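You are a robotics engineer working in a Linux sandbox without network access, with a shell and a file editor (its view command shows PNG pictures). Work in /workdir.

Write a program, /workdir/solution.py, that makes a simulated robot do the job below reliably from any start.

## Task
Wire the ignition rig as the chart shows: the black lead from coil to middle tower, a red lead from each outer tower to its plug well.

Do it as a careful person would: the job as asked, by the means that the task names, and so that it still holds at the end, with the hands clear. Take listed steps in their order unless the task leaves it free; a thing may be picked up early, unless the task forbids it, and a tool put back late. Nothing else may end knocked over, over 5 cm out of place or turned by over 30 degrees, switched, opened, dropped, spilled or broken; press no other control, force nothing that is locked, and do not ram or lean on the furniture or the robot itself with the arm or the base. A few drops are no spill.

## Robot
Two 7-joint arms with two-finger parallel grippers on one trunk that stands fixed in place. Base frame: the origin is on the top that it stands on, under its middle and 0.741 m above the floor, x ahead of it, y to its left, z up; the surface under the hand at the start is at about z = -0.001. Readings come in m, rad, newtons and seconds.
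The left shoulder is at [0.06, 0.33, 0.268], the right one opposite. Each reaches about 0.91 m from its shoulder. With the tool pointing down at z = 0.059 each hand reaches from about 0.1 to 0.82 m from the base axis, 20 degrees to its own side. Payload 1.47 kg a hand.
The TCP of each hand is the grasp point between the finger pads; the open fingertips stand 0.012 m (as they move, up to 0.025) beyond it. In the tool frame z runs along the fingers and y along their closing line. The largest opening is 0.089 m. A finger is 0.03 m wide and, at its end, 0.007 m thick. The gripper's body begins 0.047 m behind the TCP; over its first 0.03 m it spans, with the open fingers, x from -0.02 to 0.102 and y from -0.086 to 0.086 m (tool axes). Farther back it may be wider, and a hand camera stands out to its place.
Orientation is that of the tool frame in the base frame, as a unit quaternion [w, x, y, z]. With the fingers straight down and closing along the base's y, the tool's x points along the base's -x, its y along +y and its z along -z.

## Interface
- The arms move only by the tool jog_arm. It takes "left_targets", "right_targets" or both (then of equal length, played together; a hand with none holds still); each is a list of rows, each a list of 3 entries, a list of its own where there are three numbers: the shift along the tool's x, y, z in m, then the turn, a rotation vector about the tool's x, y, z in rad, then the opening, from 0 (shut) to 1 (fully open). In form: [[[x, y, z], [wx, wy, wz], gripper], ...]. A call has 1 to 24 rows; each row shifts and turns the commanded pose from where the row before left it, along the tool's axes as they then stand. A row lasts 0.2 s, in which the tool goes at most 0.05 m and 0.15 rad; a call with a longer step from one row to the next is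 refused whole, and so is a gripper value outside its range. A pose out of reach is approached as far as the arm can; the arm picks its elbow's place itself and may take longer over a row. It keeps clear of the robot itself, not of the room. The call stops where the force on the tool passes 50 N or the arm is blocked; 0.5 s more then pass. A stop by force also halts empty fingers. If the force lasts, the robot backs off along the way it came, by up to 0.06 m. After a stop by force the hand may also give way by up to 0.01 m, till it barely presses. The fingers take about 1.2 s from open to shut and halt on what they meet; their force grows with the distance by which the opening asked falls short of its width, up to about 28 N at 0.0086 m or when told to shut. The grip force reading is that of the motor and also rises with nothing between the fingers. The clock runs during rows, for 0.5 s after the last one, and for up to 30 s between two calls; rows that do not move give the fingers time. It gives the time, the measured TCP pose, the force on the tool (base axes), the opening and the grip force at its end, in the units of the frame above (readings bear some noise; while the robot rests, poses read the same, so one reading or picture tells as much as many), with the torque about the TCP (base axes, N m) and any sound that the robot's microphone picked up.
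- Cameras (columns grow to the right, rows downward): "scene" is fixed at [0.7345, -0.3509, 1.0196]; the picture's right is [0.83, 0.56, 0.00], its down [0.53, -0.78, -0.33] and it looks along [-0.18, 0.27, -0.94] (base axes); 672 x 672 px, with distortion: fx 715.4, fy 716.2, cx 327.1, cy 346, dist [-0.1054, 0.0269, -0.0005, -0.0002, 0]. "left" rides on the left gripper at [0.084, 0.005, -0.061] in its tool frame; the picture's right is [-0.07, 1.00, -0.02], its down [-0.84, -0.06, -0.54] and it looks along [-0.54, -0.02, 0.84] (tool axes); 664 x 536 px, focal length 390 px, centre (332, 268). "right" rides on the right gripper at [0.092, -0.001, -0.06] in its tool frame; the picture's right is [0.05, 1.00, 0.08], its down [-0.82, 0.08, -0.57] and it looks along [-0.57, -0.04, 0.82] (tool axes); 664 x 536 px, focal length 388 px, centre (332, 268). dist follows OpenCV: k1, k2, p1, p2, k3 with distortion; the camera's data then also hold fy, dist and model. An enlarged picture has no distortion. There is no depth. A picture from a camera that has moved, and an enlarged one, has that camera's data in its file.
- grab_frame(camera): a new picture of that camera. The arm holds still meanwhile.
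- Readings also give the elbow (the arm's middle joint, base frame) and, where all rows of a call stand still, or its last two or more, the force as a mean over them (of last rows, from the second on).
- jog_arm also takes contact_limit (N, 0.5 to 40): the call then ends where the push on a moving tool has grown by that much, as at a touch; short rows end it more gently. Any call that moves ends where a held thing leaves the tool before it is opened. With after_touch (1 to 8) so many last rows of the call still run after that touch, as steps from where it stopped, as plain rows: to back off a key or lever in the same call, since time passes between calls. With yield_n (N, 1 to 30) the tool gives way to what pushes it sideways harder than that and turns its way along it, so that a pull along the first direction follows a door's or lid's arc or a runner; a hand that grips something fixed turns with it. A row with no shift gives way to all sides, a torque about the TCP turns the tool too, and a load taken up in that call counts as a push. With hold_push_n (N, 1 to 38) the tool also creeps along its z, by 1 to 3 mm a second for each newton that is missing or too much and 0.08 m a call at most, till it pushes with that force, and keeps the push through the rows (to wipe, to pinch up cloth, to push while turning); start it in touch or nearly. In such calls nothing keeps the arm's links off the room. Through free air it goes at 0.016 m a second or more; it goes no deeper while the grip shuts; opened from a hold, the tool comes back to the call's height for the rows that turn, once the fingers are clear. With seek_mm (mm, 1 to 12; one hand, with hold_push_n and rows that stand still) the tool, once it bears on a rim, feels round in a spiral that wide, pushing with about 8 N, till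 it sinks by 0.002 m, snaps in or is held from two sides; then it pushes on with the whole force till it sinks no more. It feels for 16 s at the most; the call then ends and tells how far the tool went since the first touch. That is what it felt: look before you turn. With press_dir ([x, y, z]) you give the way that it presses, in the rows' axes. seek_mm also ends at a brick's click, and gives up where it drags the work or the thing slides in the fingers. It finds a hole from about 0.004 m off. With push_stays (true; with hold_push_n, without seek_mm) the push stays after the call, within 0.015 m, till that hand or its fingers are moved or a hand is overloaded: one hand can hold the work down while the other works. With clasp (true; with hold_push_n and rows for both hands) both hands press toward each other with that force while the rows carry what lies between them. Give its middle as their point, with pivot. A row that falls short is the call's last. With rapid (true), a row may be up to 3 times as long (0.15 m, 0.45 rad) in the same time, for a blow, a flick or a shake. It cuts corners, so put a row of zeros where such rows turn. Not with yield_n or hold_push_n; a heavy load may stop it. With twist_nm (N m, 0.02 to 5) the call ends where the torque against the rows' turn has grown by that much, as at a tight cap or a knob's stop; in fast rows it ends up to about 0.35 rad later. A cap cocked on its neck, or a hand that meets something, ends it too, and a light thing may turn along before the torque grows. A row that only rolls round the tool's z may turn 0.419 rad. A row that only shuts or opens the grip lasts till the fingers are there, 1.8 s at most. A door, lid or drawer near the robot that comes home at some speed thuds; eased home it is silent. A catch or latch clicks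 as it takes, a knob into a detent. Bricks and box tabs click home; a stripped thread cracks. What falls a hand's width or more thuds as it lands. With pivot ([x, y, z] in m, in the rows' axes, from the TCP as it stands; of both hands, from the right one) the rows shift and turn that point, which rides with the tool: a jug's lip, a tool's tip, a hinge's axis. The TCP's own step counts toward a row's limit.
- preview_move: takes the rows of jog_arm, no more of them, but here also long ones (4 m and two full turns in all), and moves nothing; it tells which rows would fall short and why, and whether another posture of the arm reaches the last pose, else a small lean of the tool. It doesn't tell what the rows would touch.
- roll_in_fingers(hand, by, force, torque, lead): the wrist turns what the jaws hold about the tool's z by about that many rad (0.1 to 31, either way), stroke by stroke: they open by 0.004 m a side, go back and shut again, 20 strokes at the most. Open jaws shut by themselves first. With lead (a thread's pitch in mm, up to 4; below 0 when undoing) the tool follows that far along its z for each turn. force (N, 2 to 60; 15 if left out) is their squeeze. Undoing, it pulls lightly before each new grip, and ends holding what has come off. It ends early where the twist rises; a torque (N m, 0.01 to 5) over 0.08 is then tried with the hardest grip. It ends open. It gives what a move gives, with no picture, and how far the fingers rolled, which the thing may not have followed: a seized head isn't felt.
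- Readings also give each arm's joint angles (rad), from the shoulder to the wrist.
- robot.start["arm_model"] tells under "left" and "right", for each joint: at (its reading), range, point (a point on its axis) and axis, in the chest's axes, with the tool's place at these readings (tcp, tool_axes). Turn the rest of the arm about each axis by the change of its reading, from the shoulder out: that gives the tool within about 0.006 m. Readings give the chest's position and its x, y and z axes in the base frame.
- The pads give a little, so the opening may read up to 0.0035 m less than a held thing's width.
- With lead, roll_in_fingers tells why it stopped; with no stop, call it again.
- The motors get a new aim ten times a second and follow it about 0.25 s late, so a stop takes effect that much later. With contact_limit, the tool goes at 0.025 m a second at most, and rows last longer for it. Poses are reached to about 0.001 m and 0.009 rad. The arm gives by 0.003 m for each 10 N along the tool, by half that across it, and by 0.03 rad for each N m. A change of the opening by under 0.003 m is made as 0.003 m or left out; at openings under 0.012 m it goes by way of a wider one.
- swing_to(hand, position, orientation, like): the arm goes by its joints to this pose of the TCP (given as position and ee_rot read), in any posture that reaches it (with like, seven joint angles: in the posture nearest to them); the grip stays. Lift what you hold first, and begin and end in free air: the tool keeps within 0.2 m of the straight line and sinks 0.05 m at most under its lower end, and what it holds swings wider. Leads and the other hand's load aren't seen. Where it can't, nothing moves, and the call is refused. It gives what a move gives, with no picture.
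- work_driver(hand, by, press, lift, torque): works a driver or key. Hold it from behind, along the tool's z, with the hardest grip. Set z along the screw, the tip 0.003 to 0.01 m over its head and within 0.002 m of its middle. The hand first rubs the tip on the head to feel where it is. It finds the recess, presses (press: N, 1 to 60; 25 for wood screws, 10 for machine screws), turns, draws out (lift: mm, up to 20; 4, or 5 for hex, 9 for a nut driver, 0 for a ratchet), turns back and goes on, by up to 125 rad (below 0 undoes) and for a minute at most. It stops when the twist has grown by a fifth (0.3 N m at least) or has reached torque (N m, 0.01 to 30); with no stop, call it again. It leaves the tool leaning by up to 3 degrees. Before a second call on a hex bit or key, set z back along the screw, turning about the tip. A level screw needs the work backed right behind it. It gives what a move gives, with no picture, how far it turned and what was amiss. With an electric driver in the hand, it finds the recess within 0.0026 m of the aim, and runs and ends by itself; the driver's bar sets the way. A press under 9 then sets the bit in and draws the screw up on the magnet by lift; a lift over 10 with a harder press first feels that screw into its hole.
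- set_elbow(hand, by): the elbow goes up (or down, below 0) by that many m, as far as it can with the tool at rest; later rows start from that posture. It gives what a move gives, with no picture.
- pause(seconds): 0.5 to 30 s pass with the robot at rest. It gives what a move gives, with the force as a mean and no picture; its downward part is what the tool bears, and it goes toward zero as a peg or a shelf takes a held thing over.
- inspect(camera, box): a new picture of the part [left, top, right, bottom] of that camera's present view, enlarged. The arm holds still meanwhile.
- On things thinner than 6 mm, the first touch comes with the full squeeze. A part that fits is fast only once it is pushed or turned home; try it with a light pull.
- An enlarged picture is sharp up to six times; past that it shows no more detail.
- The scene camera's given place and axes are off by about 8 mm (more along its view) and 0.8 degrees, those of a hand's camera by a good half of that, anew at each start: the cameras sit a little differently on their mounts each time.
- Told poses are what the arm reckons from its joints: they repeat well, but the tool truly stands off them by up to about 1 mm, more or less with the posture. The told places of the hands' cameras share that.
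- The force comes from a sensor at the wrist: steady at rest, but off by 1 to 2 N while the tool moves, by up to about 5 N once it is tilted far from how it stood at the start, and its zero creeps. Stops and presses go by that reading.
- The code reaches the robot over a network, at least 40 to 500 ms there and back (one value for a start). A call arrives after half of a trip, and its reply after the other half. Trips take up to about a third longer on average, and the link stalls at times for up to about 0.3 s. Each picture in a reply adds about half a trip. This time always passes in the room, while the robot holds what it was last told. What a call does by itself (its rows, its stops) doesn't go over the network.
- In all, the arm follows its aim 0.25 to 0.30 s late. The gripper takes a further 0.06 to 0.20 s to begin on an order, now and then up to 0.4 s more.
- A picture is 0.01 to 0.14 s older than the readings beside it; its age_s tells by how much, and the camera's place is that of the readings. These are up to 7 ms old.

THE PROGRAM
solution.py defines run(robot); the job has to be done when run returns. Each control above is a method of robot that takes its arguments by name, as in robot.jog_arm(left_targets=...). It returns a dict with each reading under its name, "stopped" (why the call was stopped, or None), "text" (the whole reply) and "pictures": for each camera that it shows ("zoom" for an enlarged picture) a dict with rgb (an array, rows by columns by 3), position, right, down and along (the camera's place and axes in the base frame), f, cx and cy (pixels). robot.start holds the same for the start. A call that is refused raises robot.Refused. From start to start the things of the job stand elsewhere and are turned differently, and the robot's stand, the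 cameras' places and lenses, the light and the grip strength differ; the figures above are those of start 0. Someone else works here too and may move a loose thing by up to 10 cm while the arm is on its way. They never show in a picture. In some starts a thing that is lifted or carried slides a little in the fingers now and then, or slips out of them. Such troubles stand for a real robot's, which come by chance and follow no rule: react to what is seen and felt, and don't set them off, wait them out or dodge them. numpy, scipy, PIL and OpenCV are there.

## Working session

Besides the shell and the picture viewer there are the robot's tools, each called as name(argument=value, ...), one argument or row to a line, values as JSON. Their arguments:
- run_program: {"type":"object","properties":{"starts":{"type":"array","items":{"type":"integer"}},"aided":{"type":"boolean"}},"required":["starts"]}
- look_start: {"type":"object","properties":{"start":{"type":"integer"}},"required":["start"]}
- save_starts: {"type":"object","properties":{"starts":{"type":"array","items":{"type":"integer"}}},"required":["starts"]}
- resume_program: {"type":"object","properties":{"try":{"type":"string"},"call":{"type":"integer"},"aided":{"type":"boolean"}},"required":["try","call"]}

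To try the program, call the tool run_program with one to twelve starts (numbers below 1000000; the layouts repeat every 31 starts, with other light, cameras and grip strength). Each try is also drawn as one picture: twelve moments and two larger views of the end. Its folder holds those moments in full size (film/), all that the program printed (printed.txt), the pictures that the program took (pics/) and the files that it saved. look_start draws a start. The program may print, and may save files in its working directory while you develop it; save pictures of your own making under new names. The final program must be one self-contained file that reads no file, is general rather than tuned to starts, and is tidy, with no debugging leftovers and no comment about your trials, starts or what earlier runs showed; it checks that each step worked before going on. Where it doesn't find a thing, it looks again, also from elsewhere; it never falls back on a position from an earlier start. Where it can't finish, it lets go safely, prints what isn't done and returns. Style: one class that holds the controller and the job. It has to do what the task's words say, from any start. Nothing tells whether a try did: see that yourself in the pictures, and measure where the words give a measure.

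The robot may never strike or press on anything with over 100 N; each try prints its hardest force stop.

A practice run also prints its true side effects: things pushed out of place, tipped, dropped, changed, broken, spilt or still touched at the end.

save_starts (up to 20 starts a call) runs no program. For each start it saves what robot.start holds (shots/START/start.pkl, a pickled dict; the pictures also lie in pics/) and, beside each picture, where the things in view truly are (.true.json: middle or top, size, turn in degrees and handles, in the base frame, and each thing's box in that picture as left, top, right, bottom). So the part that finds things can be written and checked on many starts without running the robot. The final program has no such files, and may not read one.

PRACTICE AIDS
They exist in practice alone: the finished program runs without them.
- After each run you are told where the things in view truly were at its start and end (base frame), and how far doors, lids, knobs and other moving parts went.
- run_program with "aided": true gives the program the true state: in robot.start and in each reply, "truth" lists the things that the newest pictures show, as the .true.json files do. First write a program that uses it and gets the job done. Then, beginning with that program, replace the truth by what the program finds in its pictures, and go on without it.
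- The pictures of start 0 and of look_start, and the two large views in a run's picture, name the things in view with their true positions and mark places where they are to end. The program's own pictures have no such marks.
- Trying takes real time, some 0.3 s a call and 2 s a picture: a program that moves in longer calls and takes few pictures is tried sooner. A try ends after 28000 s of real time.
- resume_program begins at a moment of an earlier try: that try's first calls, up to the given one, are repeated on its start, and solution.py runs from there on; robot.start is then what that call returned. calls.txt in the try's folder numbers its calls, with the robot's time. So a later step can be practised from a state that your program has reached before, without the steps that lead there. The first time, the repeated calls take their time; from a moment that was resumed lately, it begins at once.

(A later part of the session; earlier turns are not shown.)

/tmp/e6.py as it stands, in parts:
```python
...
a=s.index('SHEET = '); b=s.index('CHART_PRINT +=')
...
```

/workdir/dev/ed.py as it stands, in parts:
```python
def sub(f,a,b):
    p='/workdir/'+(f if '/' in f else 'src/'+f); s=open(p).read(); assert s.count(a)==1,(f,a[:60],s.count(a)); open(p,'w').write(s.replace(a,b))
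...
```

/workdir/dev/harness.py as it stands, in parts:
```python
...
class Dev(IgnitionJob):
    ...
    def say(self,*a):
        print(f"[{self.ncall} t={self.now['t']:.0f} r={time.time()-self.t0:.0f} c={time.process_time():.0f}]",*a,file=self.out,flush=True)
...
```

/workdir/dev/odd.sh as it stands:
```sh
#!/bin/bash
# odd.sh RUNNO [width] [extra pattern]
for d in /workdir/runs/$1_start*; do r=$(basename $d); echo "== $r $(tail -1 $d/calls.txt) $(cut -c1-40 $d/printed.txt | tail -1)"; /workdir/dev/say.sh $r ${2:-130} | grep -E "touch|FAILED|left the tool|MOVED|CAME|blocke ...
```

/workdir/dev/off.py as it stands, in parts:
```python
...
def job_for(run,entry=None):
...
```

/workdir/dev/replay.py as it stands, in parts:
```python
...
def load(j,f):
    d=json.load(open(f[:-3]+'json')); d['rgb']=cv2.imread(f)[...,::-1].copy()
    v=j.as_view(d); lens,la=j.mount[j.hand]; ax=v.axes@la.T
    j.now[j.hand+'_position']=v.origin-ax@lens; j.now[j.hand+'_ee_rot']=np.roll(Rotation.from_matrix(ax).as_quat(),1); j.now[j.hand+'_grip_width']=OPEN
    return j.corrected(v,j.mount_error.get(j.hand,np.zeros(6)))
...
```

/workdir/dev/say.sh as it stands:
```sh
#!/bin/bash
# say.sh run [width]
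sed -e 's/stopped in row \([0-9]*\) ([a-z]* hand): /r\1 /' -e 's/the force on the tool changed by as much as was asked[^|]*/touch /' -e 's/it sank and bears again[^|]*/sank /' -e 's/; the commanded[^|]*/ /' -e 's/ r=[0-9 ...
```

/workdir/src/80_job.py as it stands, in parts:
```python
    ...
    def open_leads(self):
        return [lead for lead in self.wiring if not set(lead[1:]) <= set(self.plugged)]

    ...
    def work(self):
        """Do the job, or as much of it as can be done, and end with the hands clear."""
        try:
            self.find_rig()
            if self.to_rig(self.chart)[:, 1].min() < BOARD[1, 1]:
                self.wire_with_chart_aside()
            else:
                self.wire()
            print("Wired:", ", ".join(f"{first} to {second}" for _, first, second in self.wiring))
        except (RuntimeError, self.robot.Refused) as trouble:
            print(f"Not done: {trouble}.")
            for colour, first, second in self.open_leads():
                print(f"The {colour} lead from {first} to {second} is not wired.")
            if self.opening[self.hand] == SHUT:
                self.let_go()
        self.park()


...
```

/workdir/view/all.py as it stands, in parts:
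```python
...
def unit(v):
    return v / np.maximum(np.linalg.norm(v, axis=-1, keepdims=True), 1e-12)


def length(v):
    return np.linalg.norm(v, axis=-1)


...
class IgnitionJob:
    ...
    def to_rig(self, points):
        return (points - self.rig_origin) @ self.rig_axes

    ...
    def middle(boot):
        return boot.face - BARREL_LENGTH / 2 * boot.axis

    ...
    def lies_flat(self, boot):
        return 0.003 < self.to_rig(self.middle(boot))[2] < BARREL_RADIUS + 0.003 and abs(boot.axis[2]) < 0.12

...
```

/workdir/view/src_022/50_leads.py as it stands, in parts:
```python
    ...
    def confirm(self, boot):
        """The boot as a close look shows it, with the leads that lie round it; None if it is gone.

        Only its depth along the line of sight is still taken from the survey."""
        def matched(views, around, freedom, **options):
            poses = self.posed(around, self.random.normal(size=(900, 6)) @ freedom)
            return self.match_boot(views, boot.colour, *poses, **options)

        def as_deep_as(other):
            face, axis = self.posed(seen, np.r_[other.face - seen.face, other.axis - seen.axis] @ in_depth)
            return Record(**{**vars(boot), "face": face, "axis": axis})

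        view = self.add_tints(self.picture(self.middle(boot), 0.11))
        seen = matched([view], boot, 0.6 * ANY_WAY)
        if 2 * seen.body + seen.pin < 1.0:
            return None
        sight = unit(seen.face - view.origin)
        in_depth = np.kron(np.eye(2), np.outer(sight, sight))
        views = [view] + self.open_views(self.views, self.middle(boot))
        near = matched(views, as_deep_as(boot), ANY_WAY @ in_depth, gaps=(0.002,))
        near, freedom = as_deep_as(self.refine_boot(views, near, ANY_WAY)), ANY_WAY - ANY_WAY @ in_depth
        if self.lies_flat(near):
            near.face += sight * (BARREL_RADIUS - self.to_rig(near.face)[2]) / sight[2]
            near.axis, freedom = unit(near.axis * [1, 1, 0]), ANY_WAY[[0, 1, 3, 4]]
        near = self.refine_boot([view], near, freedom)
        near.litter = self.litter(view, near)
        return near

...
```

```bash
cd /workdir/dev && ./odd.sh 028 105 "UNSURE" 12
```

```text
== 028_start100 412 670.6 s jog_arm Wired: coil to middle, D to 2, 1 to A, B
[56 t=89] press False [-0.4,-1.4,-18.9] 14.9 -0.3,-1.0,15.2:2,2,7 -0.5,-1.1,15.2:-0,-0,1
[228 t=375] r5 touch  F [-0.3  0.   0.4] at [56,148,40]
[238 t=392] press False [0.0,-0.2,-18.9] 15.5 0.1,0.2,15.5:1,-1,6 -0.1,0.3,15.5:-1,0,1
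[243 t=398] press False [2.2,0.4,-19.1] 15.7 1.9,0.5,15.9:2,-2,7 1.7,0.7,15.8:0,0,1
== 028_start205 488 998.2 s jog_arm Wired: coil to middle, D to 2, 1 to A, B
[56 t=119] press False [0.7,0.1,-18.9] 15.2 0.9,-0.1,15.2:1,-2,8 0.2,-0.1,14.8:-0,-0,0
[62 t=128] press False [2.1,-0.1,-18.6] 14.8 1.9,-0.0,14.8:0,-2,6 2.0,0.2,14.9:0,-2,8 1.9,0.3,14.9:-0,-0,
[98 t=202] CARRY FAILED 0.0 dq 0.15
[113 t=226] free black middle 0 UNSURE TRUE [(b,[17,212,115],41)]
[139 t=292] press False [0.0,-0.3,-18.9] 14.2 1.5,-0.6,14.2:1,3,7 1.9,-0.4,13.8:0,-0,0
[217 t=452] press False [0.2,-0.2,-18.3] 15.9 0.4,-0.1,15.9:0,2,5 0.3,-0.3,15.9:1,1,6 0.5,-0.2,16.5:-0,-0
[222 t=460] press False [1.9,0.0,-18.9] 16.3 2.0,0.1,16.3:0,3,6 1.9,-0.2,16.3:-0,0,1
[298 t=623] press False [0.4,-0.2,-19.0] 15.9 0.3,-0.4,16.0:-1,2,7 0.5,-1.2,16.2:-0,-0,0
[303 t=631] press False [2.0,0.2,-18.8] 15.4 1.8,0.1,15.5:-1,1,8 1.8,-0.1,15.6:-0,0,1
[379 t=784] press False [0.3,-0.1,-19.1] 16.1 0.2,-0.2,16.2:-0,3,7 0.5,-0.8,16.2:-0,0,0
[384 t=792] press False [2.2,-0.5,-19.2] 15.6 2.2,-0.4,15.6:0,3,7 2.4,-0.2,15.7:-0,0,1
== 028_start208 504 846.7 s jog_arm Wired: coil to middle, D to 2, 1 to A, B
[90 t=152] press False [-0.1,-0.5,-18.9] 14.3 0.1,-0.2,14.4:2,3,7 0.4,0.0,14.6:-0,-0,-0
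[95 t=158] press False [1.4,-0.1,-18.6] 14.0 0.9,-0.2,14.1:-2,0,7 1.0,-0.1,14.3:-3,-1,1
[100 t=163] press False [-2.2,0.5,-19.0] 15.9 -2.0,0.3,16.1:0,3,13 -1.9,0.2,16.2:-0,-0,1
[105 t=169] press False [0.7,-2.0,-18.3] 14.9 0.6,-1.5,15.0:-0,3,11 0.6,-1.2,14.8:-0,0,1
[314 t=510] free red B 1 UNSURE ([-210,160,25],t33,0.71/0.04) TRUE [(r,[-210,160,25],33)]
[326 t=536] free red B 1 UNSURE ([-210,160,25],t32,0.73/0.13) TRUE [(r,[-210,160,25],33)]
[338 t=563] free red B 1 UNSURE ([-210,160,25],t32,0.66/0.11) TRUE [(r,[-210,160,25],33)]
[365 t=634] press False [0.1,-1.0,-19.0] 14.0 -0.9,-0.3,14.3:-0,3,6 -1.0,-0.1,14.1:-0,3,6 -1.0,0.2,13.4:0
[370 t=640] press False [1.9,0.1,-18.9] 15.7 1.4,0.0,15.8:-0,3,8 1.4,-0.0,15.7:-0,0,1
[375 t=646] press False [-2.1,-0.2,-19.2] 14.1 -1.7,0.0,14.1:0,2,6 -1.4,0.3,13.8:0,0,0
[380 t=652] press False [1.0,-1.2,-19.0] 15.5 1.0,-1.2,15.5:-0,2,6 0.9,-1.3,15.5:-0,0,1
[451 t=766] r7 the held thing left the tool  F [1.  0.7 0.6] at [-42,76,124]
== 028_start211 465 778.2 s jog_arm Wired: coil to middle, D to 2, 1 to A, B
[56 t=90] press False [-0.2,-0.0,-19.3] 14.1 0.0,0.0,14.3:1,-1,6 0.5,0.2,14.7:0,0,-0
[304 t=485] free red B 1 UNSURE ([-175,140,29],t9,0.65/0.11) TRUE [(r,[-176,142,26],8)]
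[391 t=628] free red C 1 UNSURE ([-116,83,28],t1,0.71/0.09) TRUE []
[401 t=651] free red C 1 UNSURE ([-117,83,28],t3,0.70/0.10) TRUE []
[414 t=678] free red C 1 UNSURE ([-117,83,28],t2,0.67/0.07) TRUE []
[428 t=711] free red C 1 UNSURE ([-117,83,28],t2,0.67/0.14) TRUE []
== 028_start212 501 857.6 s jog_arm Wired: coil to middle, D to 2, 1 to A, B
[51 t=91] r10 touch  F [-0.1 -0.2 -3.2] at [-2,593,249]
[259 t=449] press False [0.1,0.5,-19.8] 14.1 0.6,0.6,14.2:1,-3,7 0.6,0.5,13.8:0,-0,0
[481 t=825] r7 touch  F [-0.4  0.1 -0.5] at [55,279,253]
== 028_start213 439 742.8 s jog_arm Wired: coil to middle, D to 2, 1 to A, B
[172 t=296] press False [-0.5,0.1,-19.4] 14.0 0.5,0.3,14.1:2,-3,7 0.9,0.2,13.7:0,-0,0
[211 t=361] press False [-0.0,0.4,-19.1] 15.0 1.2,0.9,15.0:3,-3,7 1.6,0.7,15.4:-0,0,0
== 028_start221 403 664.4 s jog_arm Wired: coil to middle, D to 2, 1 to A, B
== 028_start222 424 721.9 s jog_arm Wired: coil to middle, D to 2, 1 to A, B
[159 t=274] CARRY FAILED 0.0055 dq 0.04
[250 t=436] r7 touch  F [-1.2 -1.4  0.9] at [74,155,39]
== 028_start228 492 876.3 s jog_arm Wired: coil to middle, D to 2, 1 to A, B
[201 t=370] r8 the held thing left the tool | heard thud F [ 0.1 -0.4  0.1] at [-228,153,114]
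[201 t=370] CARRY FAILED 0.0 dq 1.18
[231 t=429] press False [0.1,0.4,-19.4] 14.0 0.4,0.2,14.1:0,-3,8 0.1,-0.2,13.2:-0,-3,0
[236 t=435] press False [1.8,0.3,-20.0] 15.4 2.2,0.7,15.6:-0,-2,10 2.4,1.0,15.4:-0,-0,4
[241 t=442] press False [-1.3,-0.2,-19.4] 15.2 -2.8,0.0,15.4:-2,-2,8 -3.3,0.8,15.3:0,-1,0
[246 t=448] press False [0.9,-1.3,-18.2] 14.6 0.5,-0.9,14.7:-1,-0,6 0.2,-0.8,15.0:0,0,0
[251 t=455] press False [-0.9,1.5,-18.2] 15.0 -0.8,2.0,15.2:0,-2,8 -0.9,2.2,15.2:-0,-0,0
[325 t=597] press False [0.0,0.3,-19.7] 16.7 0.6,0.2,16.8:-2,-1,9 0.6,0.3,16.8:-0,0,1
[330 t=604] press False [2.1,0.6,-19.2] 15.2 3.1,0.2,15.2:1,-1,6 3.5,-0.0,14.8:-0,0,1
[335 t=610] press False [-1.9,0.2,-19.3] 16.4 -1.4,0.1,16.5:-1,-2,7 -1.4,0.3,16.5:-0,-0,1
[340 t=617] press False [0.5,-2.1,-18.4] 16.7 1.0,-1.9,16.9:-1,-1,9 1.1,-1.8,16.9:-0,-0,1
[345 t=623] press False [-1.8,1.6,-18.8] 16.6 -1.7,1.9,16.8:-1,-2,10 -1.6,1.9,16.9:-0,-0,1
== 028_start229 395 766.0 s jog_arm Wired: coil to middle, D to 2, 1 to A, B
[223 t=436] r6 touch  F [-0.5 -1.3  2.1] at [76,156,38]
== 028_start237 471 837.2 s jog_arm Wired: coil to middle, D to 2, 1 to A, B
[91 t=161] press False [-0.6,-0.3,-19.6] 14.3 -0.1,0.0,14.4:2,3,6 0.2,0.1,14.0:0,0,-0
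[96 t=168] press False [2.3,0.2,-18.2] 15.2 2.1,0.3,15.2:0,2,8 1.4,0.2,15.0:-1,-0,1
[101 t=175] press False [-1.9,-0.4,-19.0] 14.5 -1.2,-0.5,14.6:1,2,7 -0.8,-0.3,14.2:0,0,0
[106 t=181] press False [1.5,-1.2,-19.6] 15.1 1.5,-1.3,15.2:2,5,13 1.3,-1.5,15.3:0,1,3
[303 t=538] press False [-0.2,-0.1,-18.7] 2.9 -0.5,0.1,12.8:-0,0,2 -0.3,0.1,11.1:0,2,8 -0.2,-0.0,8.1:0,2,
[341 t=606] PICK FAILED 0.0133
== 028_start250 399 632.6 s jog_arm Wired: coil to middle, D to 2, 1 to A, B
```

```bash
cd /workdir/dev && ./say.sh 028_start228 125 | awk -F'[[ ]' '$2>=308 && $2<=400' | grep -v "^\[3[3-9].* gauge"; grep -A1 calib ../runs/028_start{228,205}/say.txt | grep err; echo; ./say.sh 028_start237 330 | awk -F'[[ ]' '$2>=278 && $2<=375' | cut -c1-330 | awk '{if ($0 ~ /press False/) print; else print substr($0,1,130)}'; echo; ./say.sh 028_start211 125 | awk -F'[[ ]' '$2>=390 && $2<=445'
```

```text
[310 t=558] free red None 4  TRUE []
[310 t=558] PLAN B [280,150,11] c2.5 g60/7.4/-5 r5 side63 [-147,154]
[314 t=576] confirm (moved,[-3.0,1.5,2.3],0.87/0.80,t88) (err,[-2.9,1.0,4.7],90)
[322 t=592] gauge ([-0.7,-0.2,1.2],-0deg 0.85/0.82) (err,[5.3,0.2,-0.8],tilt,2)
[325 t=597] press False [0.0,0.3,-19.7] 16.7 0.6,0.2,16.8:-2,-1,9 0.6,0.3,16.8:-0,0,1
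[327 t=599] gauge ([-0.7,0.2,1.5],0deg 0.84/0.82) (err,[5.4,0.2,-0.8],tilt,2)
[330 t=604] press False [2.1,0.6,-19.2] 15.2 3.1,0.2,15.2:1,-1,6 3.5,-0.0,14.8:-0,0,1
[335 t=610] press False [-1.9,0.2,-19.3] 16.4 -1.4,0.1,16.5:-1,-2,7 -1.4,0.3,16.5:-0,-0,1
[340 t=617] press False [0.5,-2.1,-18.4] 16.7 1.0,-1.9,16.9:-1,-1,9 1.1,-1.8,16.9:-0,-0,1
[345 t=623] press False [-1.8,1.6,-18.8] 16.6 -1.7,1.9,16.8:-1,-2,10 -1.6,1.9,16.9:-0,-0,1
[350 t=630] press False [-0.4,-1.8,-17.8] 16.8 -0.3,-1.4,16.8:0,-1,7 -0.4,-1.2,17.3:0,0,-0
[355 t=636] press False [0.3,1.6,-19.3] 17.2 0.8,1.6,17.3:-1,-2,9 0.7,1.7,17.4:-0,-0,1
[367 t=653] press True [2.6,-0.9,-18.6] 0.1 9 3.8,-0.6,15.0:1,1,4 4.6,-0.4,5.4:-0,-1,24
[367 t=653] PLUGGED B
[382 t=672] free red B 1  ([-227,125,22],t32,0.59/0.64) TRUE [(r,[-227,125,24],35)]
[382 t=672] PLAN 3 [-233,128,12] c1.5 g28/14.0/4 r-51 side103 
[386 t=687] confirm (moved,[-0.8,-0.1,1.4],0.70/0.84,t34) (err,[-0.3,-0.4,-0.7],35)
[388 t=692] shove [-11.6,-3.2,0.0]
../runs/028_start228/say.txt-[25 t=40 r=51 c=7]   rig err [0.8, -0.4, -0.3]
../runs/028_start205/say.txt-[25 t=48 r=51 c=7]   rig err [-0.6, 1.1, -0.7]

[279 t=489] free red None 4  TRUE []
[279 t=489] PLAN B [167,191,8] c3.1 g8/5.8/-1 r0 side59 [-127,168]
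[283 t=503] confirm (moved,[-0.1,0.3,0.6],0.89/0.84,t90) (err,[-0.1,-0.0,0.7],90)
[292 t=521] gauge ([-0.3,0.0,-0.5],1deg 0.84/0.43) (err,[-0.2,0.6,0.1],tilt,1)
[303 t=538] press False [-0.2,-0.1,-18.7] 2.9 -0.5,0.1,12.8:-0,0,2 -0.3,0.1,11.1:0,2,8 -0.2,-0.0,8.1:0,2,9 -0.2,0.2,6.4:1,1,14 -0.4,0.3,5.7:2,3,22 -0.7,0.2,5.0:1,4,30 -0.6,0.0,4.3:1,3,35 -0.5,0.0,3.9:0,2,39 -0.6,0.2,3.8:0,2,43 -0.8,-0.1,4.2:-2,-2,3
[305 t=540] gauge ([0.1,0.0,-0.5],3deg 0.85/0.69) (err,[-0.3,0.2,-0.4],tilt,2)
[314 t=554] press True [-0.2,-0.6,-19.1] -0.9 8 -0.3,-0.7,14.0:1,1,4 0.2,0.1,5.3:1,2,21
[314 t=554] PLUGGED B
[330 t=576] free red B 1  ([-96,108,12],t87,0.73/0.65) TRUE []
[330 t=576] PLAN 3 [-108,109,12] c3.6 g26/9.3/4 r-6 side94 
[334 t=592] confirm (moved,[0.6,-0.7,0.2],0.76/0.84,t87) (err,[-0.0,0.4,0.7],88)
[336 t=597] shove [-1.0,-12.0,0.0]
[341 t=606] PICK FAILED 0.0133
[357 t=625] free red B 1  ([-110,99,9],t83,0.81/0.55) TRUE [(r,[-110,100,9],84)]
[357 t=625] PLAN 3 [-122,100,8] c4.6 g26/8.0/4 r-6 side90 
[361 t=640] confirm (moved,[0.5,-1.0,-0.2],0.89/0.84,t82) (err,[0.4,-0.2,0.3],84)
[363 t=646] shove [-1.0,-9.9,0.0]
[372 t=662] gauge ([0.8,0.1,4.5],4deg 0.87/0.84) (err,[0.6,0.4,-0.7],tilt,4)

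[391 t=628] free red C 1 UNSURE ([-116,83,28],t1,0.71/0.09) TRUE []
[391 t=628] LOOK ROUND red [-116,83,16]
[401 t=651] free red C 1 UNSURE ([-117,83,28],t3,0.70/0.10) TRUE []
[414 t=678] free red C 1 UNSURE ([-117,83,28],t2,0.67/0.07) TRUE []
[414 t=678] LOOK ROUND red [-117,84,16]
[428 t=711] free red C 1 UNSURE ([-117,83,28],t2,0.67/0.14) TRUE []
[428 t=711] PLAN 4 [-116,83,16] c2.8 g46/14.0/3 r40 side101 
[432 t=736] confirm (moved,[0.6,-0.1,-0.5],0.91/0.82,t2) (err,[0.4,0.2,1.6],2)
[439 t=748] gauge ([-0.2,-0.2,0.6],-0deg 0.89/0.84) (err,[-0.4,0.1,-1.3],tilt,1)
```

```bash
cd /workdir/dev && cat > t_flat.py <<'E'
from off import *
import re,ast
R=[]
for d in sorted(glob.glob('/workdir/runs/02[0178]_start*')+glob.glob('/workdir/runs/019_start*')):
    run=os.path.basename(d)
    if not os.path.exists(d+'/log.pkl'): continue
    L=[l for l in pickle.load(open(d+'/log.pkl','rb')) if l.get('kind')=='confirm']
    C=[s for s in open(d+'/say.txt') if '] confirm' in s]
    for l,s in zip(L,C):
        m=re.search(r"'moved', (\[.*?\]).*'t(\d+)'\) \('err', (\[.*?\]), (\d+)",s)
        if not m: continue
        j=job_for(run,l); b=l['boot']; z0=j.to_rig(j.middle(b))[2]*1e3; mv=ast.literal_eval(m[1]); e=ast.literal_eval(m[3])
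        if length(np.array(e))>15: continue
        R.append((j.lies_flat(b),z0,z0+mv[2],z0+mv[2]-e[2],int(m[2]),int(m[4]),length(np.array(e)),run,l['call']))
print(len(R),sum(r[0] for r in R))
for r in R:
    if (r[0] and (abs(r[2]-8.5)>1 or abs(r[3]-8.5)>2)) or r[6]>3: print(r[0],'survey %.1f confirm %.1f true %.1f t%d/%d err %.1f'%r[1:7],*r[7:])
E
OMP_NUM_THREADS=1 python t_flat.py
```

```text
355 185
False survey 27.5 confirm 22.6 true 26.8 t18/19 err 5.4 021_start70 232
False survey 26.0 confirm 23.2 true 26.8 t17/19 err 4.9 021_start70 248
False survey 26.2 confirm 22.9 true 26.8 t17/19 err 6.4 021_start70 267
False survey 26.1 confirm 21.4 true 26.8 t19/19 err 7.2 021_start70 282
False survey 25.8 confirm 22.6 true 26.8 t17/19 err 6.2 021_start70 301
False survey 27.1 confirm 21.9 true 26.8 t18/19 err 6.8 021_start70 316
False survey 26.8 confirm 22.0 true 26.9 t18/19 err 7.1 021_start70 335
False survey 26.3 confirm 22.4 true 26.8 t19/19 err 6.5 021_start70 351
False survey 26.2 confirm 22.5 true 26.8 t18/19 err 6.4 021_start70 370
False survey 22.5 confirm 24.3 true 26.8 t18/19 err 3.6 021_start70 378
False survey 25.3 confirm 24.7 true 25.8 t29/31 err 3.8 028_start205 205
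False survey 18.5 confirm 17.0 true 18.7 t53/54 err 3.5 028_start205 287
False survey 24.3 confirm 27.0 true 24.7 t33/33 err 3.3 028_start208 353
True survey 10.8 confirm 13.1 true 8.4 t88/90 err 5.6 028_start228 313
```

```bash
cd /workdir/dev && cat > t_depth.py <<'E'
from off import *
import re,ast
R=[]
for d in sorted(glob.glob('/workdir/runs/02[0178]_start*')+glob.glob('/workdir/runs/01[89]_start*')):
    run=os.path.basename(d)
    if not os.path.exists(d+'/log.pkl'): continue
    L=[l for l in pickle.load(open(d+'/log.pkl','rb')) if l.get('kind')=='confirm']
    C=[s for s in open(d+'/say.txt') if '] confirm' in s]
    for l,s in zip(L,C):
        m=re.search(r"'moved', (\[.*?\]).*'t(\d+)'\) \('err', (\[.*?\]), (\d+)",s)
        if not m: continue
        j=job_for(run,l); b=l['boot']; mv=np.array(ast.literal_eval(m[1])); e=np.array(ast.literal_eval(m[3]))
        if length(e)>15 or j.lies_flat(b) or (run=='021_start70' and 240<l['call']<380): continue
        p,A=l['pose']; sight=unit(b.face-(p+A@j.mount[j.hand][0]))
        R.append((abs((e-mv)@sight),abs(e@sight),length(e-mv),abs((e-mv/2)@sight)))
R=np.array(R); print(len(R)); print(np.percentile(R,[50,80,90,95,98,100],axis=0)); print(R[R[:,:2].max(1)>2.5])
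E
OMP_NUM_THREADS=1 python t_depth.py
```

```text
217
[[0.584 0.575 1.233 0.546]
 [1.105 1.212 1.873 1.11 ]
 [1.454 1.492 2.365 1.486]
 [1.765 1.835 2.837 1.724]
 [2.597 2.601 3.178 2.04 ]
 [4.835 4.524 6.091 3.688]]
[[0.788 3.073 1.965 1.143]
 [2.586 1.208 3.102 1.897]
 [2.863 0.114 2.934 1.489]
 [0.799 4.524 2.462 1.863]
 [4.835 1.685 5.367 3.26 ]
 [4.695 0.335 5.442 2.515]
 [3.631 3.745 3.701 3.688]
 [2.602 3.422 2.919 3.012]
 [0.796 2.659 1.769 1.728]]
```

```bash
cd /workdir/dev && python - <<'E'
from ed import *
sub('50_leads.py','        if self.lies_flat(near):','        if self.lies_flat(boot) or self.lies_flat(near):')
sub('80_job.py','''            print(f"Not done: {trouble}.")
            for colour, first, second in self.open_leads():
                print(f"The {colour} lead from {first} to {second} is not wired.")
''','''            leads = ["the {} lead from {} to {}".format(*lead) for lead in self.open_leads()]
            rest = "putting the chart back" if self.wiring else "the wiring"
            print(f"Not done: {', '.join(leads) or rest} ({trouble}).")
''')
E
cd /workdir && cat src/*.py > solution.py && python -c "import solution" && awk 'length>110' solution.py; python - <<'E'
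import ast,re
s=open('/workdir/solution.py').read(); t=ast.parse(s)
names=[n.name for n in ast.walk(t) if isinstance(n,ast.FunctionDef)]+[x.id for n in t.body if isinstance(n,ast.Assign) for tg in n.targets for x in ast.walk(tg) if isinstance(x,ast.Name)]
print('unused',[n for n in names if len(re.findall(r'\b'+n+r'\b',s))<2])
for f in ast.walk(t):
    if isinstance(f,ast.FunctionDef):
        st={x.id for x in ast.walk(f) if isinstance(x,ast.Name) and isinstance(x.ctx,ast.Store)}|{a.arg for a in f.args.args}
        ld={x.id for x in ast.walk(f) if isinstance(x,ast.Name) and isinstance(x.ctx,ast.Load)}
        if st-ld-{'_'}: print(f.name,st-ld-{'_'})
print(len(s.split('\n')), [l for l in s.split('\n') if re.search(r'(#|""").*\b(start|starts|trial|run|runs|earlier|debug)\b',l)])
E
rm -rf view/src_029; cp -r src view/src_029; sed -n '/def chart_views/,/finding boots/p' solution.py
```

```text
unused ['__init__']
way_clear {'self'}
1473 ['        """Go to the start of a good plan that the arm agrees to follow; give that plan, or None."""', '        """Bring the open fingers to a pose. If they land on something, a level run-up pushes it off."""']
    def chart_views(self):
        """Seek the chart from one side after another; give a close view each time that it is found."""
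        around = self.from_rig((0.0, 0.38, 0.1))
        for yaw in np.radians([0, -90, 90, -20, 20, 180, -45, 45, 0]) + bearing(self.rig_axes[:, 0]):
            ahead = level(yaw + np.pi / 2)
            view = self.look(around + 0.15 * ahead, around - 0.3 * ahead + 0.4 * UP, level(yaw))
            if view and self.spot_chart(view):
                middle = self.on_chart(np.array(WELL_NUMBERS + RED_FIGURES), *self.stand)[2:].mean(0)
                wide = level(self.stand[1])
                view = self.look(middle, middle + 0.32 * (UP + np.cross(wide, UP)), wide)
                if view and self.spot_chart(view):
                    yield view

    def read_chart(self):
        """Read which well belongs to each outer tower; tell whether that worked."""
        for view in self.chart_views():
            match = self.match_figures(view)
            if len(set(match.argmax(1))) == 4 and match.max(1).min() > 0.6:
                wells = dict(zip("ABCD", map(str, match.argmax(1) + 1)))
                # The far side comes first. Loops then hem A in, so its lead begins at the well.
                reds = [("D", wells["D"]), (wells["A"], "A"), ("B", wells["B"]), ("C", wells["C"])]
                self.wiring = [("black", "coil", "middle")] + [("red", *ends) for ends in reds]
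                return True
        return False

    def carry_chart(self, middle, yaw):
        """Pinch the chart's top edge, lift it off what it stands on, and set it down as given."""
        over, hold = self.on_chart(CHART_HOLD, *self.stand)
        goal = self.on_chart(CHART_HOLD, np.r_[middle[:2], self.stand[0][2]], yaw)[1]
        side = np.pi * ((self.shoulder() - hold) @ level(self.stand[1]) > 0)
        slanted = turn(turn_between(UP, SHEET_AXES[1])) @ self.upright(side) @ turn([0, 0.8, 0])
        first, last = turn(np.outer([self.stand[1], yaw], UP)) @ slanted
        self.set_grip(2 * WIDE)
        joints = self.best_posture((over + 0.05 * UP)[None], first[None])
        if joints is None or not self.travel(joints):
            return
        if self.follow([(over, first)]) and self.feel_along([hold], first):
            self.set_grip(SHUT)
            self.follow([(hold + 0.03 * UP, first), (goal + 0.03 * UP, last)], pace=0.012)
            place, axes = self.pose()
            self.feel_along([place - 0.055 * UP], axes)
            self.set_grip(2 * WIDE)
        place, axes = self.pose()
        self.follow([(place - 0.05 * axes[:, 2] + 0.03 * UP, axes)], pace=0.018)

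    def stand_chart(self, middle, yaw):
        """Have the spare hand bring the chart to this stand, and see that it is there."""
        for _ in range(4):
            if not any(self.chart_views()):
                break
            if length((self.stand[0] - middle)[:2]) < 0.025 and abs(wrapped(self.stand[1] - yaw)) < 0.2:
                return
            self.change_hands()
            self.carry_chart(middle, yaw)
            self.change_hands()
        raise RuntimeError("the chart could not be moved")

    # ---------------------------------------------------------------- finding boots
```

```bash
cd /workdir; wc -l solution.py; cat src/*.py | diff - solution.py && echo same; grep -n "way_clear" solution.py; sed -n 1,330p solution.py
```

```text
1472 solution.py
same
1300:    def way_clear(self, boot, place, axes, margin):
1335:            shift = self.way_clear(boot, place, axes, margin)
"""Wire the ignition rig: the black lead from coil to middle tower, then the red leads by the chart.

Each boot is found in 3D with a hand camera, gripped with the hand leaning, turned pin down
and pressed home till it clicks. Lengths are in metres, in the base frame unless said otherwise.
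"""
import itertools
from types import SimpleNamespace as Record

import cv2
import numpy as np
from scipy.optimize import least_squares, linear_sum_assignment
from scipy.spatial import cKDTree
from scipy.spatial.transform import Rotation

UP = np.array([0.0, 0.0, 1.0])
HANDS = ("left", "right")
STILL = (np.zeros(3), np.zeros(3))

# The rig's own frame: origin under its middle on the board, x toward the coil, z up.
SOCKETS = {
    "1": (-0.190, 0.0, 0.064), "2": (-0.130, 0.0, 0.064),
    "3": (-0.070, 0.0, 0.064), "4": (-0.010, 0.0, 0.064),
    "A": (0.061, -0.024, 0.102), "B": (0.061, 0.024, 0.102),
    "C": (0.109, 0.024, 0.102), "D": (0.109, -0.024, 0.102),
    "middle": (0.085, 0.0, 0.112), "coil": (0.195, 0.0, 0.106),
}
SURVEYS = [  # sets of places from which the leads are looked at
    [(-0.16, 0.08, 0.52), (-0.13, 0.35, 0.40), (0.13, 0.35, 0.40), (0.16, 0.08, 0.52)],
    [(0.35, 0.15, 0.42), (0.25, -0.25, 0.44), (-0.10, -0.25, 0.44), (-0.35, 0.15, 0.42)],
]
BOARD, BOARD_THICKNESS = np.array([(-0.400, -0.080), (0.400, 0.224)]), 0.008  # two opposite corners
RIG_BOXES = [(0.0, 0.240, 0.062, 0.010), (-0.100, 0.123, 0.036, 0.064)]  # x, half x, half y, top
RIG_DRUMS = [(0.085, 0.0, 0.049, 0.085), (0.195, 0.0, 0.027, 0.094)]  # x, y, radius, top

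# The chart's sheet leans back. Marks on it: to the right of its drawn disc's middle, and above that.
SHEET_AXES = np.array([(1.0, 0.0, 0.0), (0.0, 0.5, 0.866)])
SHEET = np.array([(-0.286, -0.162), (0.134, 0.135)])  # two opposite corners
CHART_PRINT = [  # rounded boxes: middle, half sizes, radius, darkness
    (0, 0, 0, 0, 0.048, 1.0), (0.092, 0, 0, 0, 0.008, 1.2), (-0.167, -0.006, 0.097, 0.032, 0.004, 0.2),
    *[(u, v, 0, 0, 0.012, -0.7) for u in (-0.023, 0.023) for v in (-0.023, 0.023)],
    (-0.080, 0.114, 0.188, 0.008, 0, 0.55), (-0.092, 0.090, 0.176, 0.005, 0, 0.35),
    (-0.129, -0.123, 0.138, 0.006, 0, 0.45)]
WELL_NUMBERS = [(-0.2436 + 0.0504 * k, 0.0) for k in range(4)]  # 1 to 4 in the drawing
RED_FIGURES = [(-0.1524 + 0.085 * k, -0.101) for k in range(4)]  # what follows "A to" ... "D to"
CHART_PRINT += [(u, v, 0.004, 0.009, 0, 0.5) for u, v in WELL_NUMBERS + RED_FIGURES]
CHART_HOLD = np.array([(-0.076, 0.175), (-0.076, 0.125)])  # over the middle of its top edge, and on it
CHART_ASIDE = (0.076, 0.53, 0.0)  # in the rig's frame: with its disc over this, it is out of the way

# A boot is given by the middle of its face and by the axis along which its pin points.
PIN_LENGTH, PIN_RADIUS = 0.016, 0.0034
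BARREL_LENGTH, BARREL_RADIUS = 0.024, 0.0085
BOOT_LENGTH = 0.044
OUTLINE = np.array(  # along the axis, sideways, toward the outline's top; outward along, sideways
    [(s / 1000, side * across / 1000, front / 1000, ahead, side * (1 - ahead))
     for side in (-1, 1) for s, across, front, ahead in [
         (16, 0.5, 2.35, 1), (16, 1.4, 1.95, 1), (13.5, 3.4, 0, 0), (11.5, 3.4, 0, 0), (9.5, 3.4, 0, 0),
         (7, 3.4, 0, 0), (4.5, 3.4, 0, 0), (2, 3.4, 0, 0), (0, 0.6, -3.35, 1), (0, 1.8, -2.9, 1),
         (0, 0.6, 8.5, 1), (0, 2.0, 8.25, 1), (0, 4.6, 7.15, 1), (0, 5.9, 6.1, 1), (0, 7.0, 4.8, 1),
         (0, 7.7, 3.6, 1), (-1.5, 8.5, 0, 0), (-4, 8.5, 0, 0), (-9, 8.5, 0, 0), (-15, 8.5, 0, 0),
         (-21.5, 8.5, 0, 0), (-27, 7.35, 0, 0), (-31, 6.4, 0, 0), (-35, 5.45, 0, 0), (-39, 4.95, 0, 0),
         (-42, 4.7, 0, 0)]])
ON_PIN, AT_PIN_TIP = OUTLINE[:, 0] > 0, OUTLINE[:, 0] > 0.015
AT_PIN_FOOT = (OUTLINE[:, 0] == 0) & (abs(OUTLINE[:, 1]) < PIN_RADIUS)
ANY_WAY = np.diag([0.004] * 3 + [0.15] * 3)  # how far a roughly found boot may be shifted and tilted
IN_FINGERS = np.array([  # the same for a held one, in its own axes
    (0.001, 0, 0, 0, 0, 0), (0, 0.0007, 0, 0, 0, 0), (0, 0, 0.003, 0, 0, 0),
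    (0.0015, 0, 0, 0.1, 0, 0), (0, 0, 0, 0, 0.02, 0)])
COLOURS = ("red", "black")
CABLE_RADIUS = 0.0035
CABLE_LENGTH = {"black": 0.261, "red": 0.424}

# The hand, in the tool frame.
WIDE, OPEN, NARROW, SHUT = 0.033, 0.025, 0.021, 0.0
FULL_OPENING = 0.089
FINGER = np.array([(x, y, z) for x in (-0.016, 0.016)  # a hull round a finger, y from its pad
                   for y, z in [(-0.0007, 0.026), (0.013, 0.026), (0.036, -0.035), (-0.0007, -0.035)]])
FINGER_WIDTH = 0.03
FINGER_CORNER = np.array([-FINGER_WIDTH / 2, 0.0, 0.0247])
HAND_BALLS = np.array(  # x, y, z, radius
    [(x, side * y, z, radius) for side in (-1, 1) for x, y, z, radius in [
        (-0.0125, 0.0165, 0.0222, 0.0035), (0.0, 0.016, 0.021, 0.004),
        (0.0125, 0.0165, 0.0222, 0.0035), (-0.007, 0.018, 0.006, 0.008),
        (0.007, 0.018, 0.006, 0.008), (0.0, 0.018, -0.010, 0.014), (0.0, 0.026, -0.026, 0.014),
        (0.0, 0.044, -0.040, 0.009), (0.0, 0.056, -0.044, 0.008), (-0.008, 0.040, -0.058, 0.012),
        (0.008, 0.040, -0.058, 0.012), (0.0, 0.026, -0.078, 0.028), (0.0, 0.020, -0.102, 0.034),
        (0.0, 0.014, -0.130, 0.039)]]
    + [(0.0, 0.0, -0.068, 0.024), (-0.038, 0.0, -0.102, 0.025), (0.065, 0.0, -0.108, 0.016),
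       (0.0, 0.0, -0.165, 0.045), (0.0, 0.0, -0.210, 0.046), (0.0, 0.0, -0.255, 0.052)])
# A grip: the pin's lean from the tool's x toward its z, how far the fingers pass the boot's axis,
# and how far its face stands ahead of them.
GRIPS = np.array([*itertools.product((0.1, 0.35, 0.6, 0.8, 1.0), (0.005, 0.007, 0.013), (0.004,)),
                  *itertools.product((0.6, 0.8, 1.0), (0.005, 0.007), (-0.005,))])
OVER_LOOPS = 0.38  # at this height the hand is clear of all that stands on the rig
STAND_OFF = 0.06  # the hand comes at a boot from this far back
HOVER = 0.028  # a carried boot's face stops this high over its socket
ON_RIM = 0.0135  # a pushed boot whose face stays higher than this has missed the hole
RIM_PUSH, FULL_PUSH = 5.5, 41.0  # newtons
STIFFNESS = 3300.0  # of the arm, in newtons a metre
PROBES = [(0, 0)] + [(radius, first + k * np.pi / 3)  # where the hole is felt for: how far off, which way
                     for radius, first in [(0.0018, 0), (0.0031, np.pi / 6), (0.0038, 0)]
                     for k in (0, 3, 1, 4, 2, 5)]

# The numbers that make a plan, each with its least and greatest value and its usual change.
DRAFT = np.array(
    [(0, 99, 0), (0.02, 1.05, 0.12), (0.004, 0.014, 0.0012), (-0.006, 0.006, 0.002)]  # choice, grip
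    + [(-9, 9, 0.1), (-9, 12, 0.15), (0.035, 0.2, 0.02)]  # hand at boot, at socket; last height
    + 2 * [(-2, 2, 0.04), (-2, 2, 0.04), (0.11, 0.4, 0.025), (0, 1, 0.2), (0, 1, 0.2)]  # way points
    + 7 * [(-4, 4, 0.35)])  # the first posture
# A carry in steps, as weights of its key points: where the boot is, how far it has swung and spun.
ROUTE_STEPS = np.maximum(1 - abs(np.r_[0, np.linspace(1, 4, 16), 4.5, 5, 6][:, None] - np.arange(7)), 0)
SEED_LOW = np.array([-1.0, -0.6, -0.9, 1.0, -2.8, -1.0, -2.8])  # postures with the elbow up
SEED_HIGH = np.array([1.4, 0.8, 0.9, 2.6, 2.8, 2.0, 2.8])


def unit(v):
    return v / np.maximum(np.linalg.norm(v, axis=-1, keepdims=True), 1e-12)


def length(v):
    return np.linalg.norm(v, axis=-1)


def turn(rotvec):
    """Rotation matrices for rotation vectors of any batch shape."""
    rotvec = np.asarray(rotvec, float)
    return Rotation.from_rotvec(rotvec.reshape(-1, 3)).as_matrix().reshape(rotvec.shape + (3,))


def turn_between(a, b):
    """The least rotation vector that takes direction a to direction b."""
    axis = np.cross(a, b)
    return unit(axis) * np.arctan2(length(axis), np.sum(a * b, axis=-1))[..., None]


def bearing(v):
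    return np.arctan2(v[..., 1], v[..., 0])


def level(angle):
    """Level unit vectors with these bearings."""
    return np.stack([np.cos(angle), np.sin(angle), np.zeros_like(angle)], axis=-1)


def all_round(count):
    """Directions spread evenly over the sphere."""
    z = np.linspace(-1, 1, count)[:, None]
    return level(2.39996 * np.arange(count)) * np.sqrt(1 - z ** 2) + z * UP


def disc(radius):
    return cv2.getStructuringElement(cv2.MORPH_ELLIPSE, (2 * radius + 1, 2 * radius + 1))


def wrapped(angle):
    return (angle + np.pi) % (2 * np.pi) - np.pi


def excess(value, limit):
    return np.maximum(value - limit, 0)


class IgnitionJob:
    """The robot's controller and the job. A step that fails raises RuntimeError."""

    def __init__(self, robot):
        self.robot = robot
        self.now = dict(robot.start)
        self.random = np.random.default_rng(0)
        self.hand = "right"
        self.opening = dict.fromkeys(HANDS, FULL_OPENING)
        self.mount, self.mount_error = {}, {}
        for self.hand in HANDS:
            place, axes = self.pose()
            view = self.as_view(robot.start["pictures"][self.hand])
            self.mount[self.hand] = (axes.T @ (view.origin - place), axes.T @ view.axes)
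        self.rig_origin, self.rig_axes = np.zeros(3), np.eye(3)
        self.grey = {}  # the board's colour in each hand's camera
        self.wiring = []  # for each lead, in the order of the work: colour, socket, socket
        self.loose = np.zeros((0, 3))  # where boots lay before the present lead was taken up
        self.plugged = {}  # socket -> colour of the boot in it
        self.arches = {}  # first socket of a lead -> points along its cable
        self.views = []  # of the latest survey
        self.stand = None  # of the chart: the middle of its drawn disc, and its yaw
        self.chart = np.zeros((0, 3))  # points on the chart and under it

    # ---------------------------------------------------------------- moving the arm

    def call(self, control, **arguments):
        reply = getattr(self.robot, control)(**arguments)
        self.now.update(reply)
        return reply

    def reading(self, name):
        return np.array(self.now[f"{self.hand}_{name}"], float)

    def pose(self):
        quaternion = np.roll(self.reading("ee_rot"), -1)
        return self.reading("position"), Rotation.from_quat(quaternion).as_matrix()

    def jog(self, steps, control="jog_arm", **options):
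        """Send (shift, turn) steps in the tool's axes, with the opening that is set."""
        grip = self.opening[self.hand] / FULL_OPENING
        rows = [[[*map(float, shift)], [*map(float, spin)], grip] for shift, spin in steps]
        for first in range(0, len(rows), 24):
            reply = self.call(control, **{f"{self.hand}_targets": rows[first:first + 24]}, **options)
            if reply["stopped"]:
                break
        return reply

        self.opening[self.hand] = opening
        self.jog([STILL])

    def steps_through(self, poses, pace, turn_pace):
        place, axes = self.pose()
        steps = []
        for goal, goal_axes in poses:
            spin = Rotation.from_matrix(axes.T @ goal_axes).as_rotvec()
            count = int(max(length(goal - place) / pace, length(spin) / turn_pace)) + 1
            steps += [((axes @ turn(spin * k / count)).T @ (goal - place) / count, spin / count)
                      for k in range(count)]
            place, axes = goal, goal_axes
        return steps

    def follow(self, poses, pace=0.04, **options):
        """Go through the poses on straight lines; tell whether the last one was reached."""
        reply = self.jog(self.steps_through(poses, pace, 0.145) + [STILL], **options)
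        (place, axes), (goal, goal_axes) = self.pose(), poses[-1]
        return not reply["stopped"] and length(place - goal) < 0.006 and abs(axes - goal_axes).max() < 0.06

    def can_follow(self, poses):
        reply = self.jog(self.steps_through(poses, np.inf, np.inf), "preview_move")
        return not str(reply.get(f"{self.hand} hand would fall short")).startswith("row")

    def raised(self, joints, height):
        """The clearest straight way up from a posture to a height: where it ends, and its cost."""
        places, axes, pivots, _ = self.forward(joints[None])
        rise = excess(height, places[0, 2])
        drifts = np.vstack([(pivots[0, 0] - places[0]) * [1, 1, 0], level(np.arange(6) * np.pi / 3)])
        paths = places + np.linspace(0, rise * (UP + 0.6 * drifts), 8, axis=1)
        postures, misses = self.track(np.tile(joints, (7, 1)), paths, np.tile(axes, (7, 8, 1, 1)))
        costs = (100 * misses.max(1) + 0.1 * self.strain(postures[:, -1])
                 + self.risk(postures.reshape(-1, 7)).reshape(misses.shape).sum(1))
        best = costs.argmin()
        return Record(pose=(paths[best, -1], axes[0]), joints=postures[best, -1], rise=rise, cost=costs[best])

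    def travel(self, joints):
        """Swing through free air to a posture, going as high as it takes to clear the room."""
        routes = []
        for height in (0.0, 0.30, OVER_LOOPS, OVER_LOOPS + 0.08):
            start, end = self.raised(self.reading("joint angles"), height), self.raised(joints, height)
            swing = np.linspace(start.joints, end.joints, 25)
            if height >= OVER_LOOPS or self.posture_clearance(swing).min() > 0.025:
                routes.append((height + start.cost + self.risk(swing).sum() + end.cost, start, end))
        for _, start, end in sorted(routes, key=lambda route: route[0]):
            if length(self.pose()[0] - start.pose[0]) > 0.01 and not self.follow([start.pose]):
                continue
            place, axes = end.pose
            orientation = np.roll(Rotation.from_matrix(axes).as_quat(), 1)
            try:
                reply = self.call("swing_to", hand=self.hand, position=place.tolist(),
                                  orientation=orientation.tolist(), like=end.joints.tolist())
            except self.robot.Refused:
                continue
            return not reply["stopped"] and self.follow([(self.forward(joints[None])[0][0], axes)])
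        return False

    def park(self):
        """Bring the hand up and back to its own shoulder's side."""
        side = 1 if self.hand == "left" else -1
        self.follow([self.raised(self.reading("joint angles"), OVER_LOOPS).pose])
        place, axes = np.array([0.25, side * 0.30, 0.40]), np.diag([-1.0, 1.0, -1.0])
        spins = turn(np.linspace(0, 2 * np.pi, 8, endpoint=False)[:, None] * UP) @ axes
        joints = self.best_posture(np.tile(place, (8, 1)), spins)
        return joints is not None and self.travel(joints)

    def change_hands(self):
        self.park()
        self.hand = HANDS[self.hand == HANDS[0]]

    # ---------------------------------------------------------------- kinematics

    def forward(self, joints):
        """Tool places, tool axes, joint points and joint axes for a batch of postures."""
        model = self.robot.start["arm_model"][self.hand]
        axes, shift = np.tile(np.eye(3), (len(joints), 1, 1)), np.array(self.now["chest position"])
        pivots, hinges = [], []
        for angle, point, hinge in zip((joints - model["at"]).T, np.array(model["point"]),
                                       unit(np.array(model["axis"]))):
            pivots.append(axes @ point + shift)
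            hinges.append(axes @ hinge)
            axes = axes @ turn(angle[:, None] * hinge)
            shift = pivots[-1] - axes @ point
        tool = Rotation.from_matrix(np.transpose(model["tool_axes"])).as_matrix()
        return axes @ model["tcp"] + shift, axes @ tool, np.stack(pivots, 1), np.stack(hinges, 1)

    def solve(self, joints, places, axes, rounds):
        """Move postures toward poses with the least joint motion, as the arm itself does."""
        low, high = np.transpose(self.robot.start["arm_model"][self.hand]["range"])
        for _ in range(rounds):
            at, at_axes, pivots, hinges = self.forward(joints)
            spin = Rotation.from_matrix(axes @ at_axes.transpose(0, 2, 1)).as_rotvec()
            error = np.hstack([places - at, 0.3 * spin])
            jacobian = np.concatenate([np.cross(hinges, at[:, None] - pivots), 0.3 * hinges], 2)
            normal = jacobian.transpose(0, 2, 1) @ jacobian + 1e-4 * np.eye(6)
            step = (jacobian @ np.linalg.solve(normal, error[..., None]))[..., 0]
            step /= np.maximum(1, np.abs(step).max(1, keepdims=True) / 0.5)
            joints = np.clip(joints + step, low + 0.05, high - 0.05)
        return joints, length(error)

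    def seek_postures(self, places, axes, seeds):
        """Postures that reach the poses, each with the index of its pose."""
        index = np.repeat(np.arange(len(places)), seeds)
        joints = self.random.uniform(SEED_LOW, SEED_HIGH, (len(index), 7))
        joints[::seeds] = self.reading("joint angles")
        joints, miss = self.solve(joints, places[index], axes[index], 25)
        return joints[miss < 5e-4], index[miss < 5e-4]

    def track(self, joints, places, axes):
        """The postures that the arm takes along each path, and by how much it falls short."""
        postures, misses = [], []
        for k in range(places.shape[1]):
            joints, miss = self.solve(joints, places[:, k], axes[:, k], 4)
            postures.append(joints)
            misses.append(miss)
        return np.stack(postures, 1), np.stack(misses, 1)

    def strain(self, joints):
        """How ill postures suit the arm: joints near their ends, stretched out, elbow low."""
        low, high = np.transpose(self.robot.start["arm_model"][self.hand]["range"])
```

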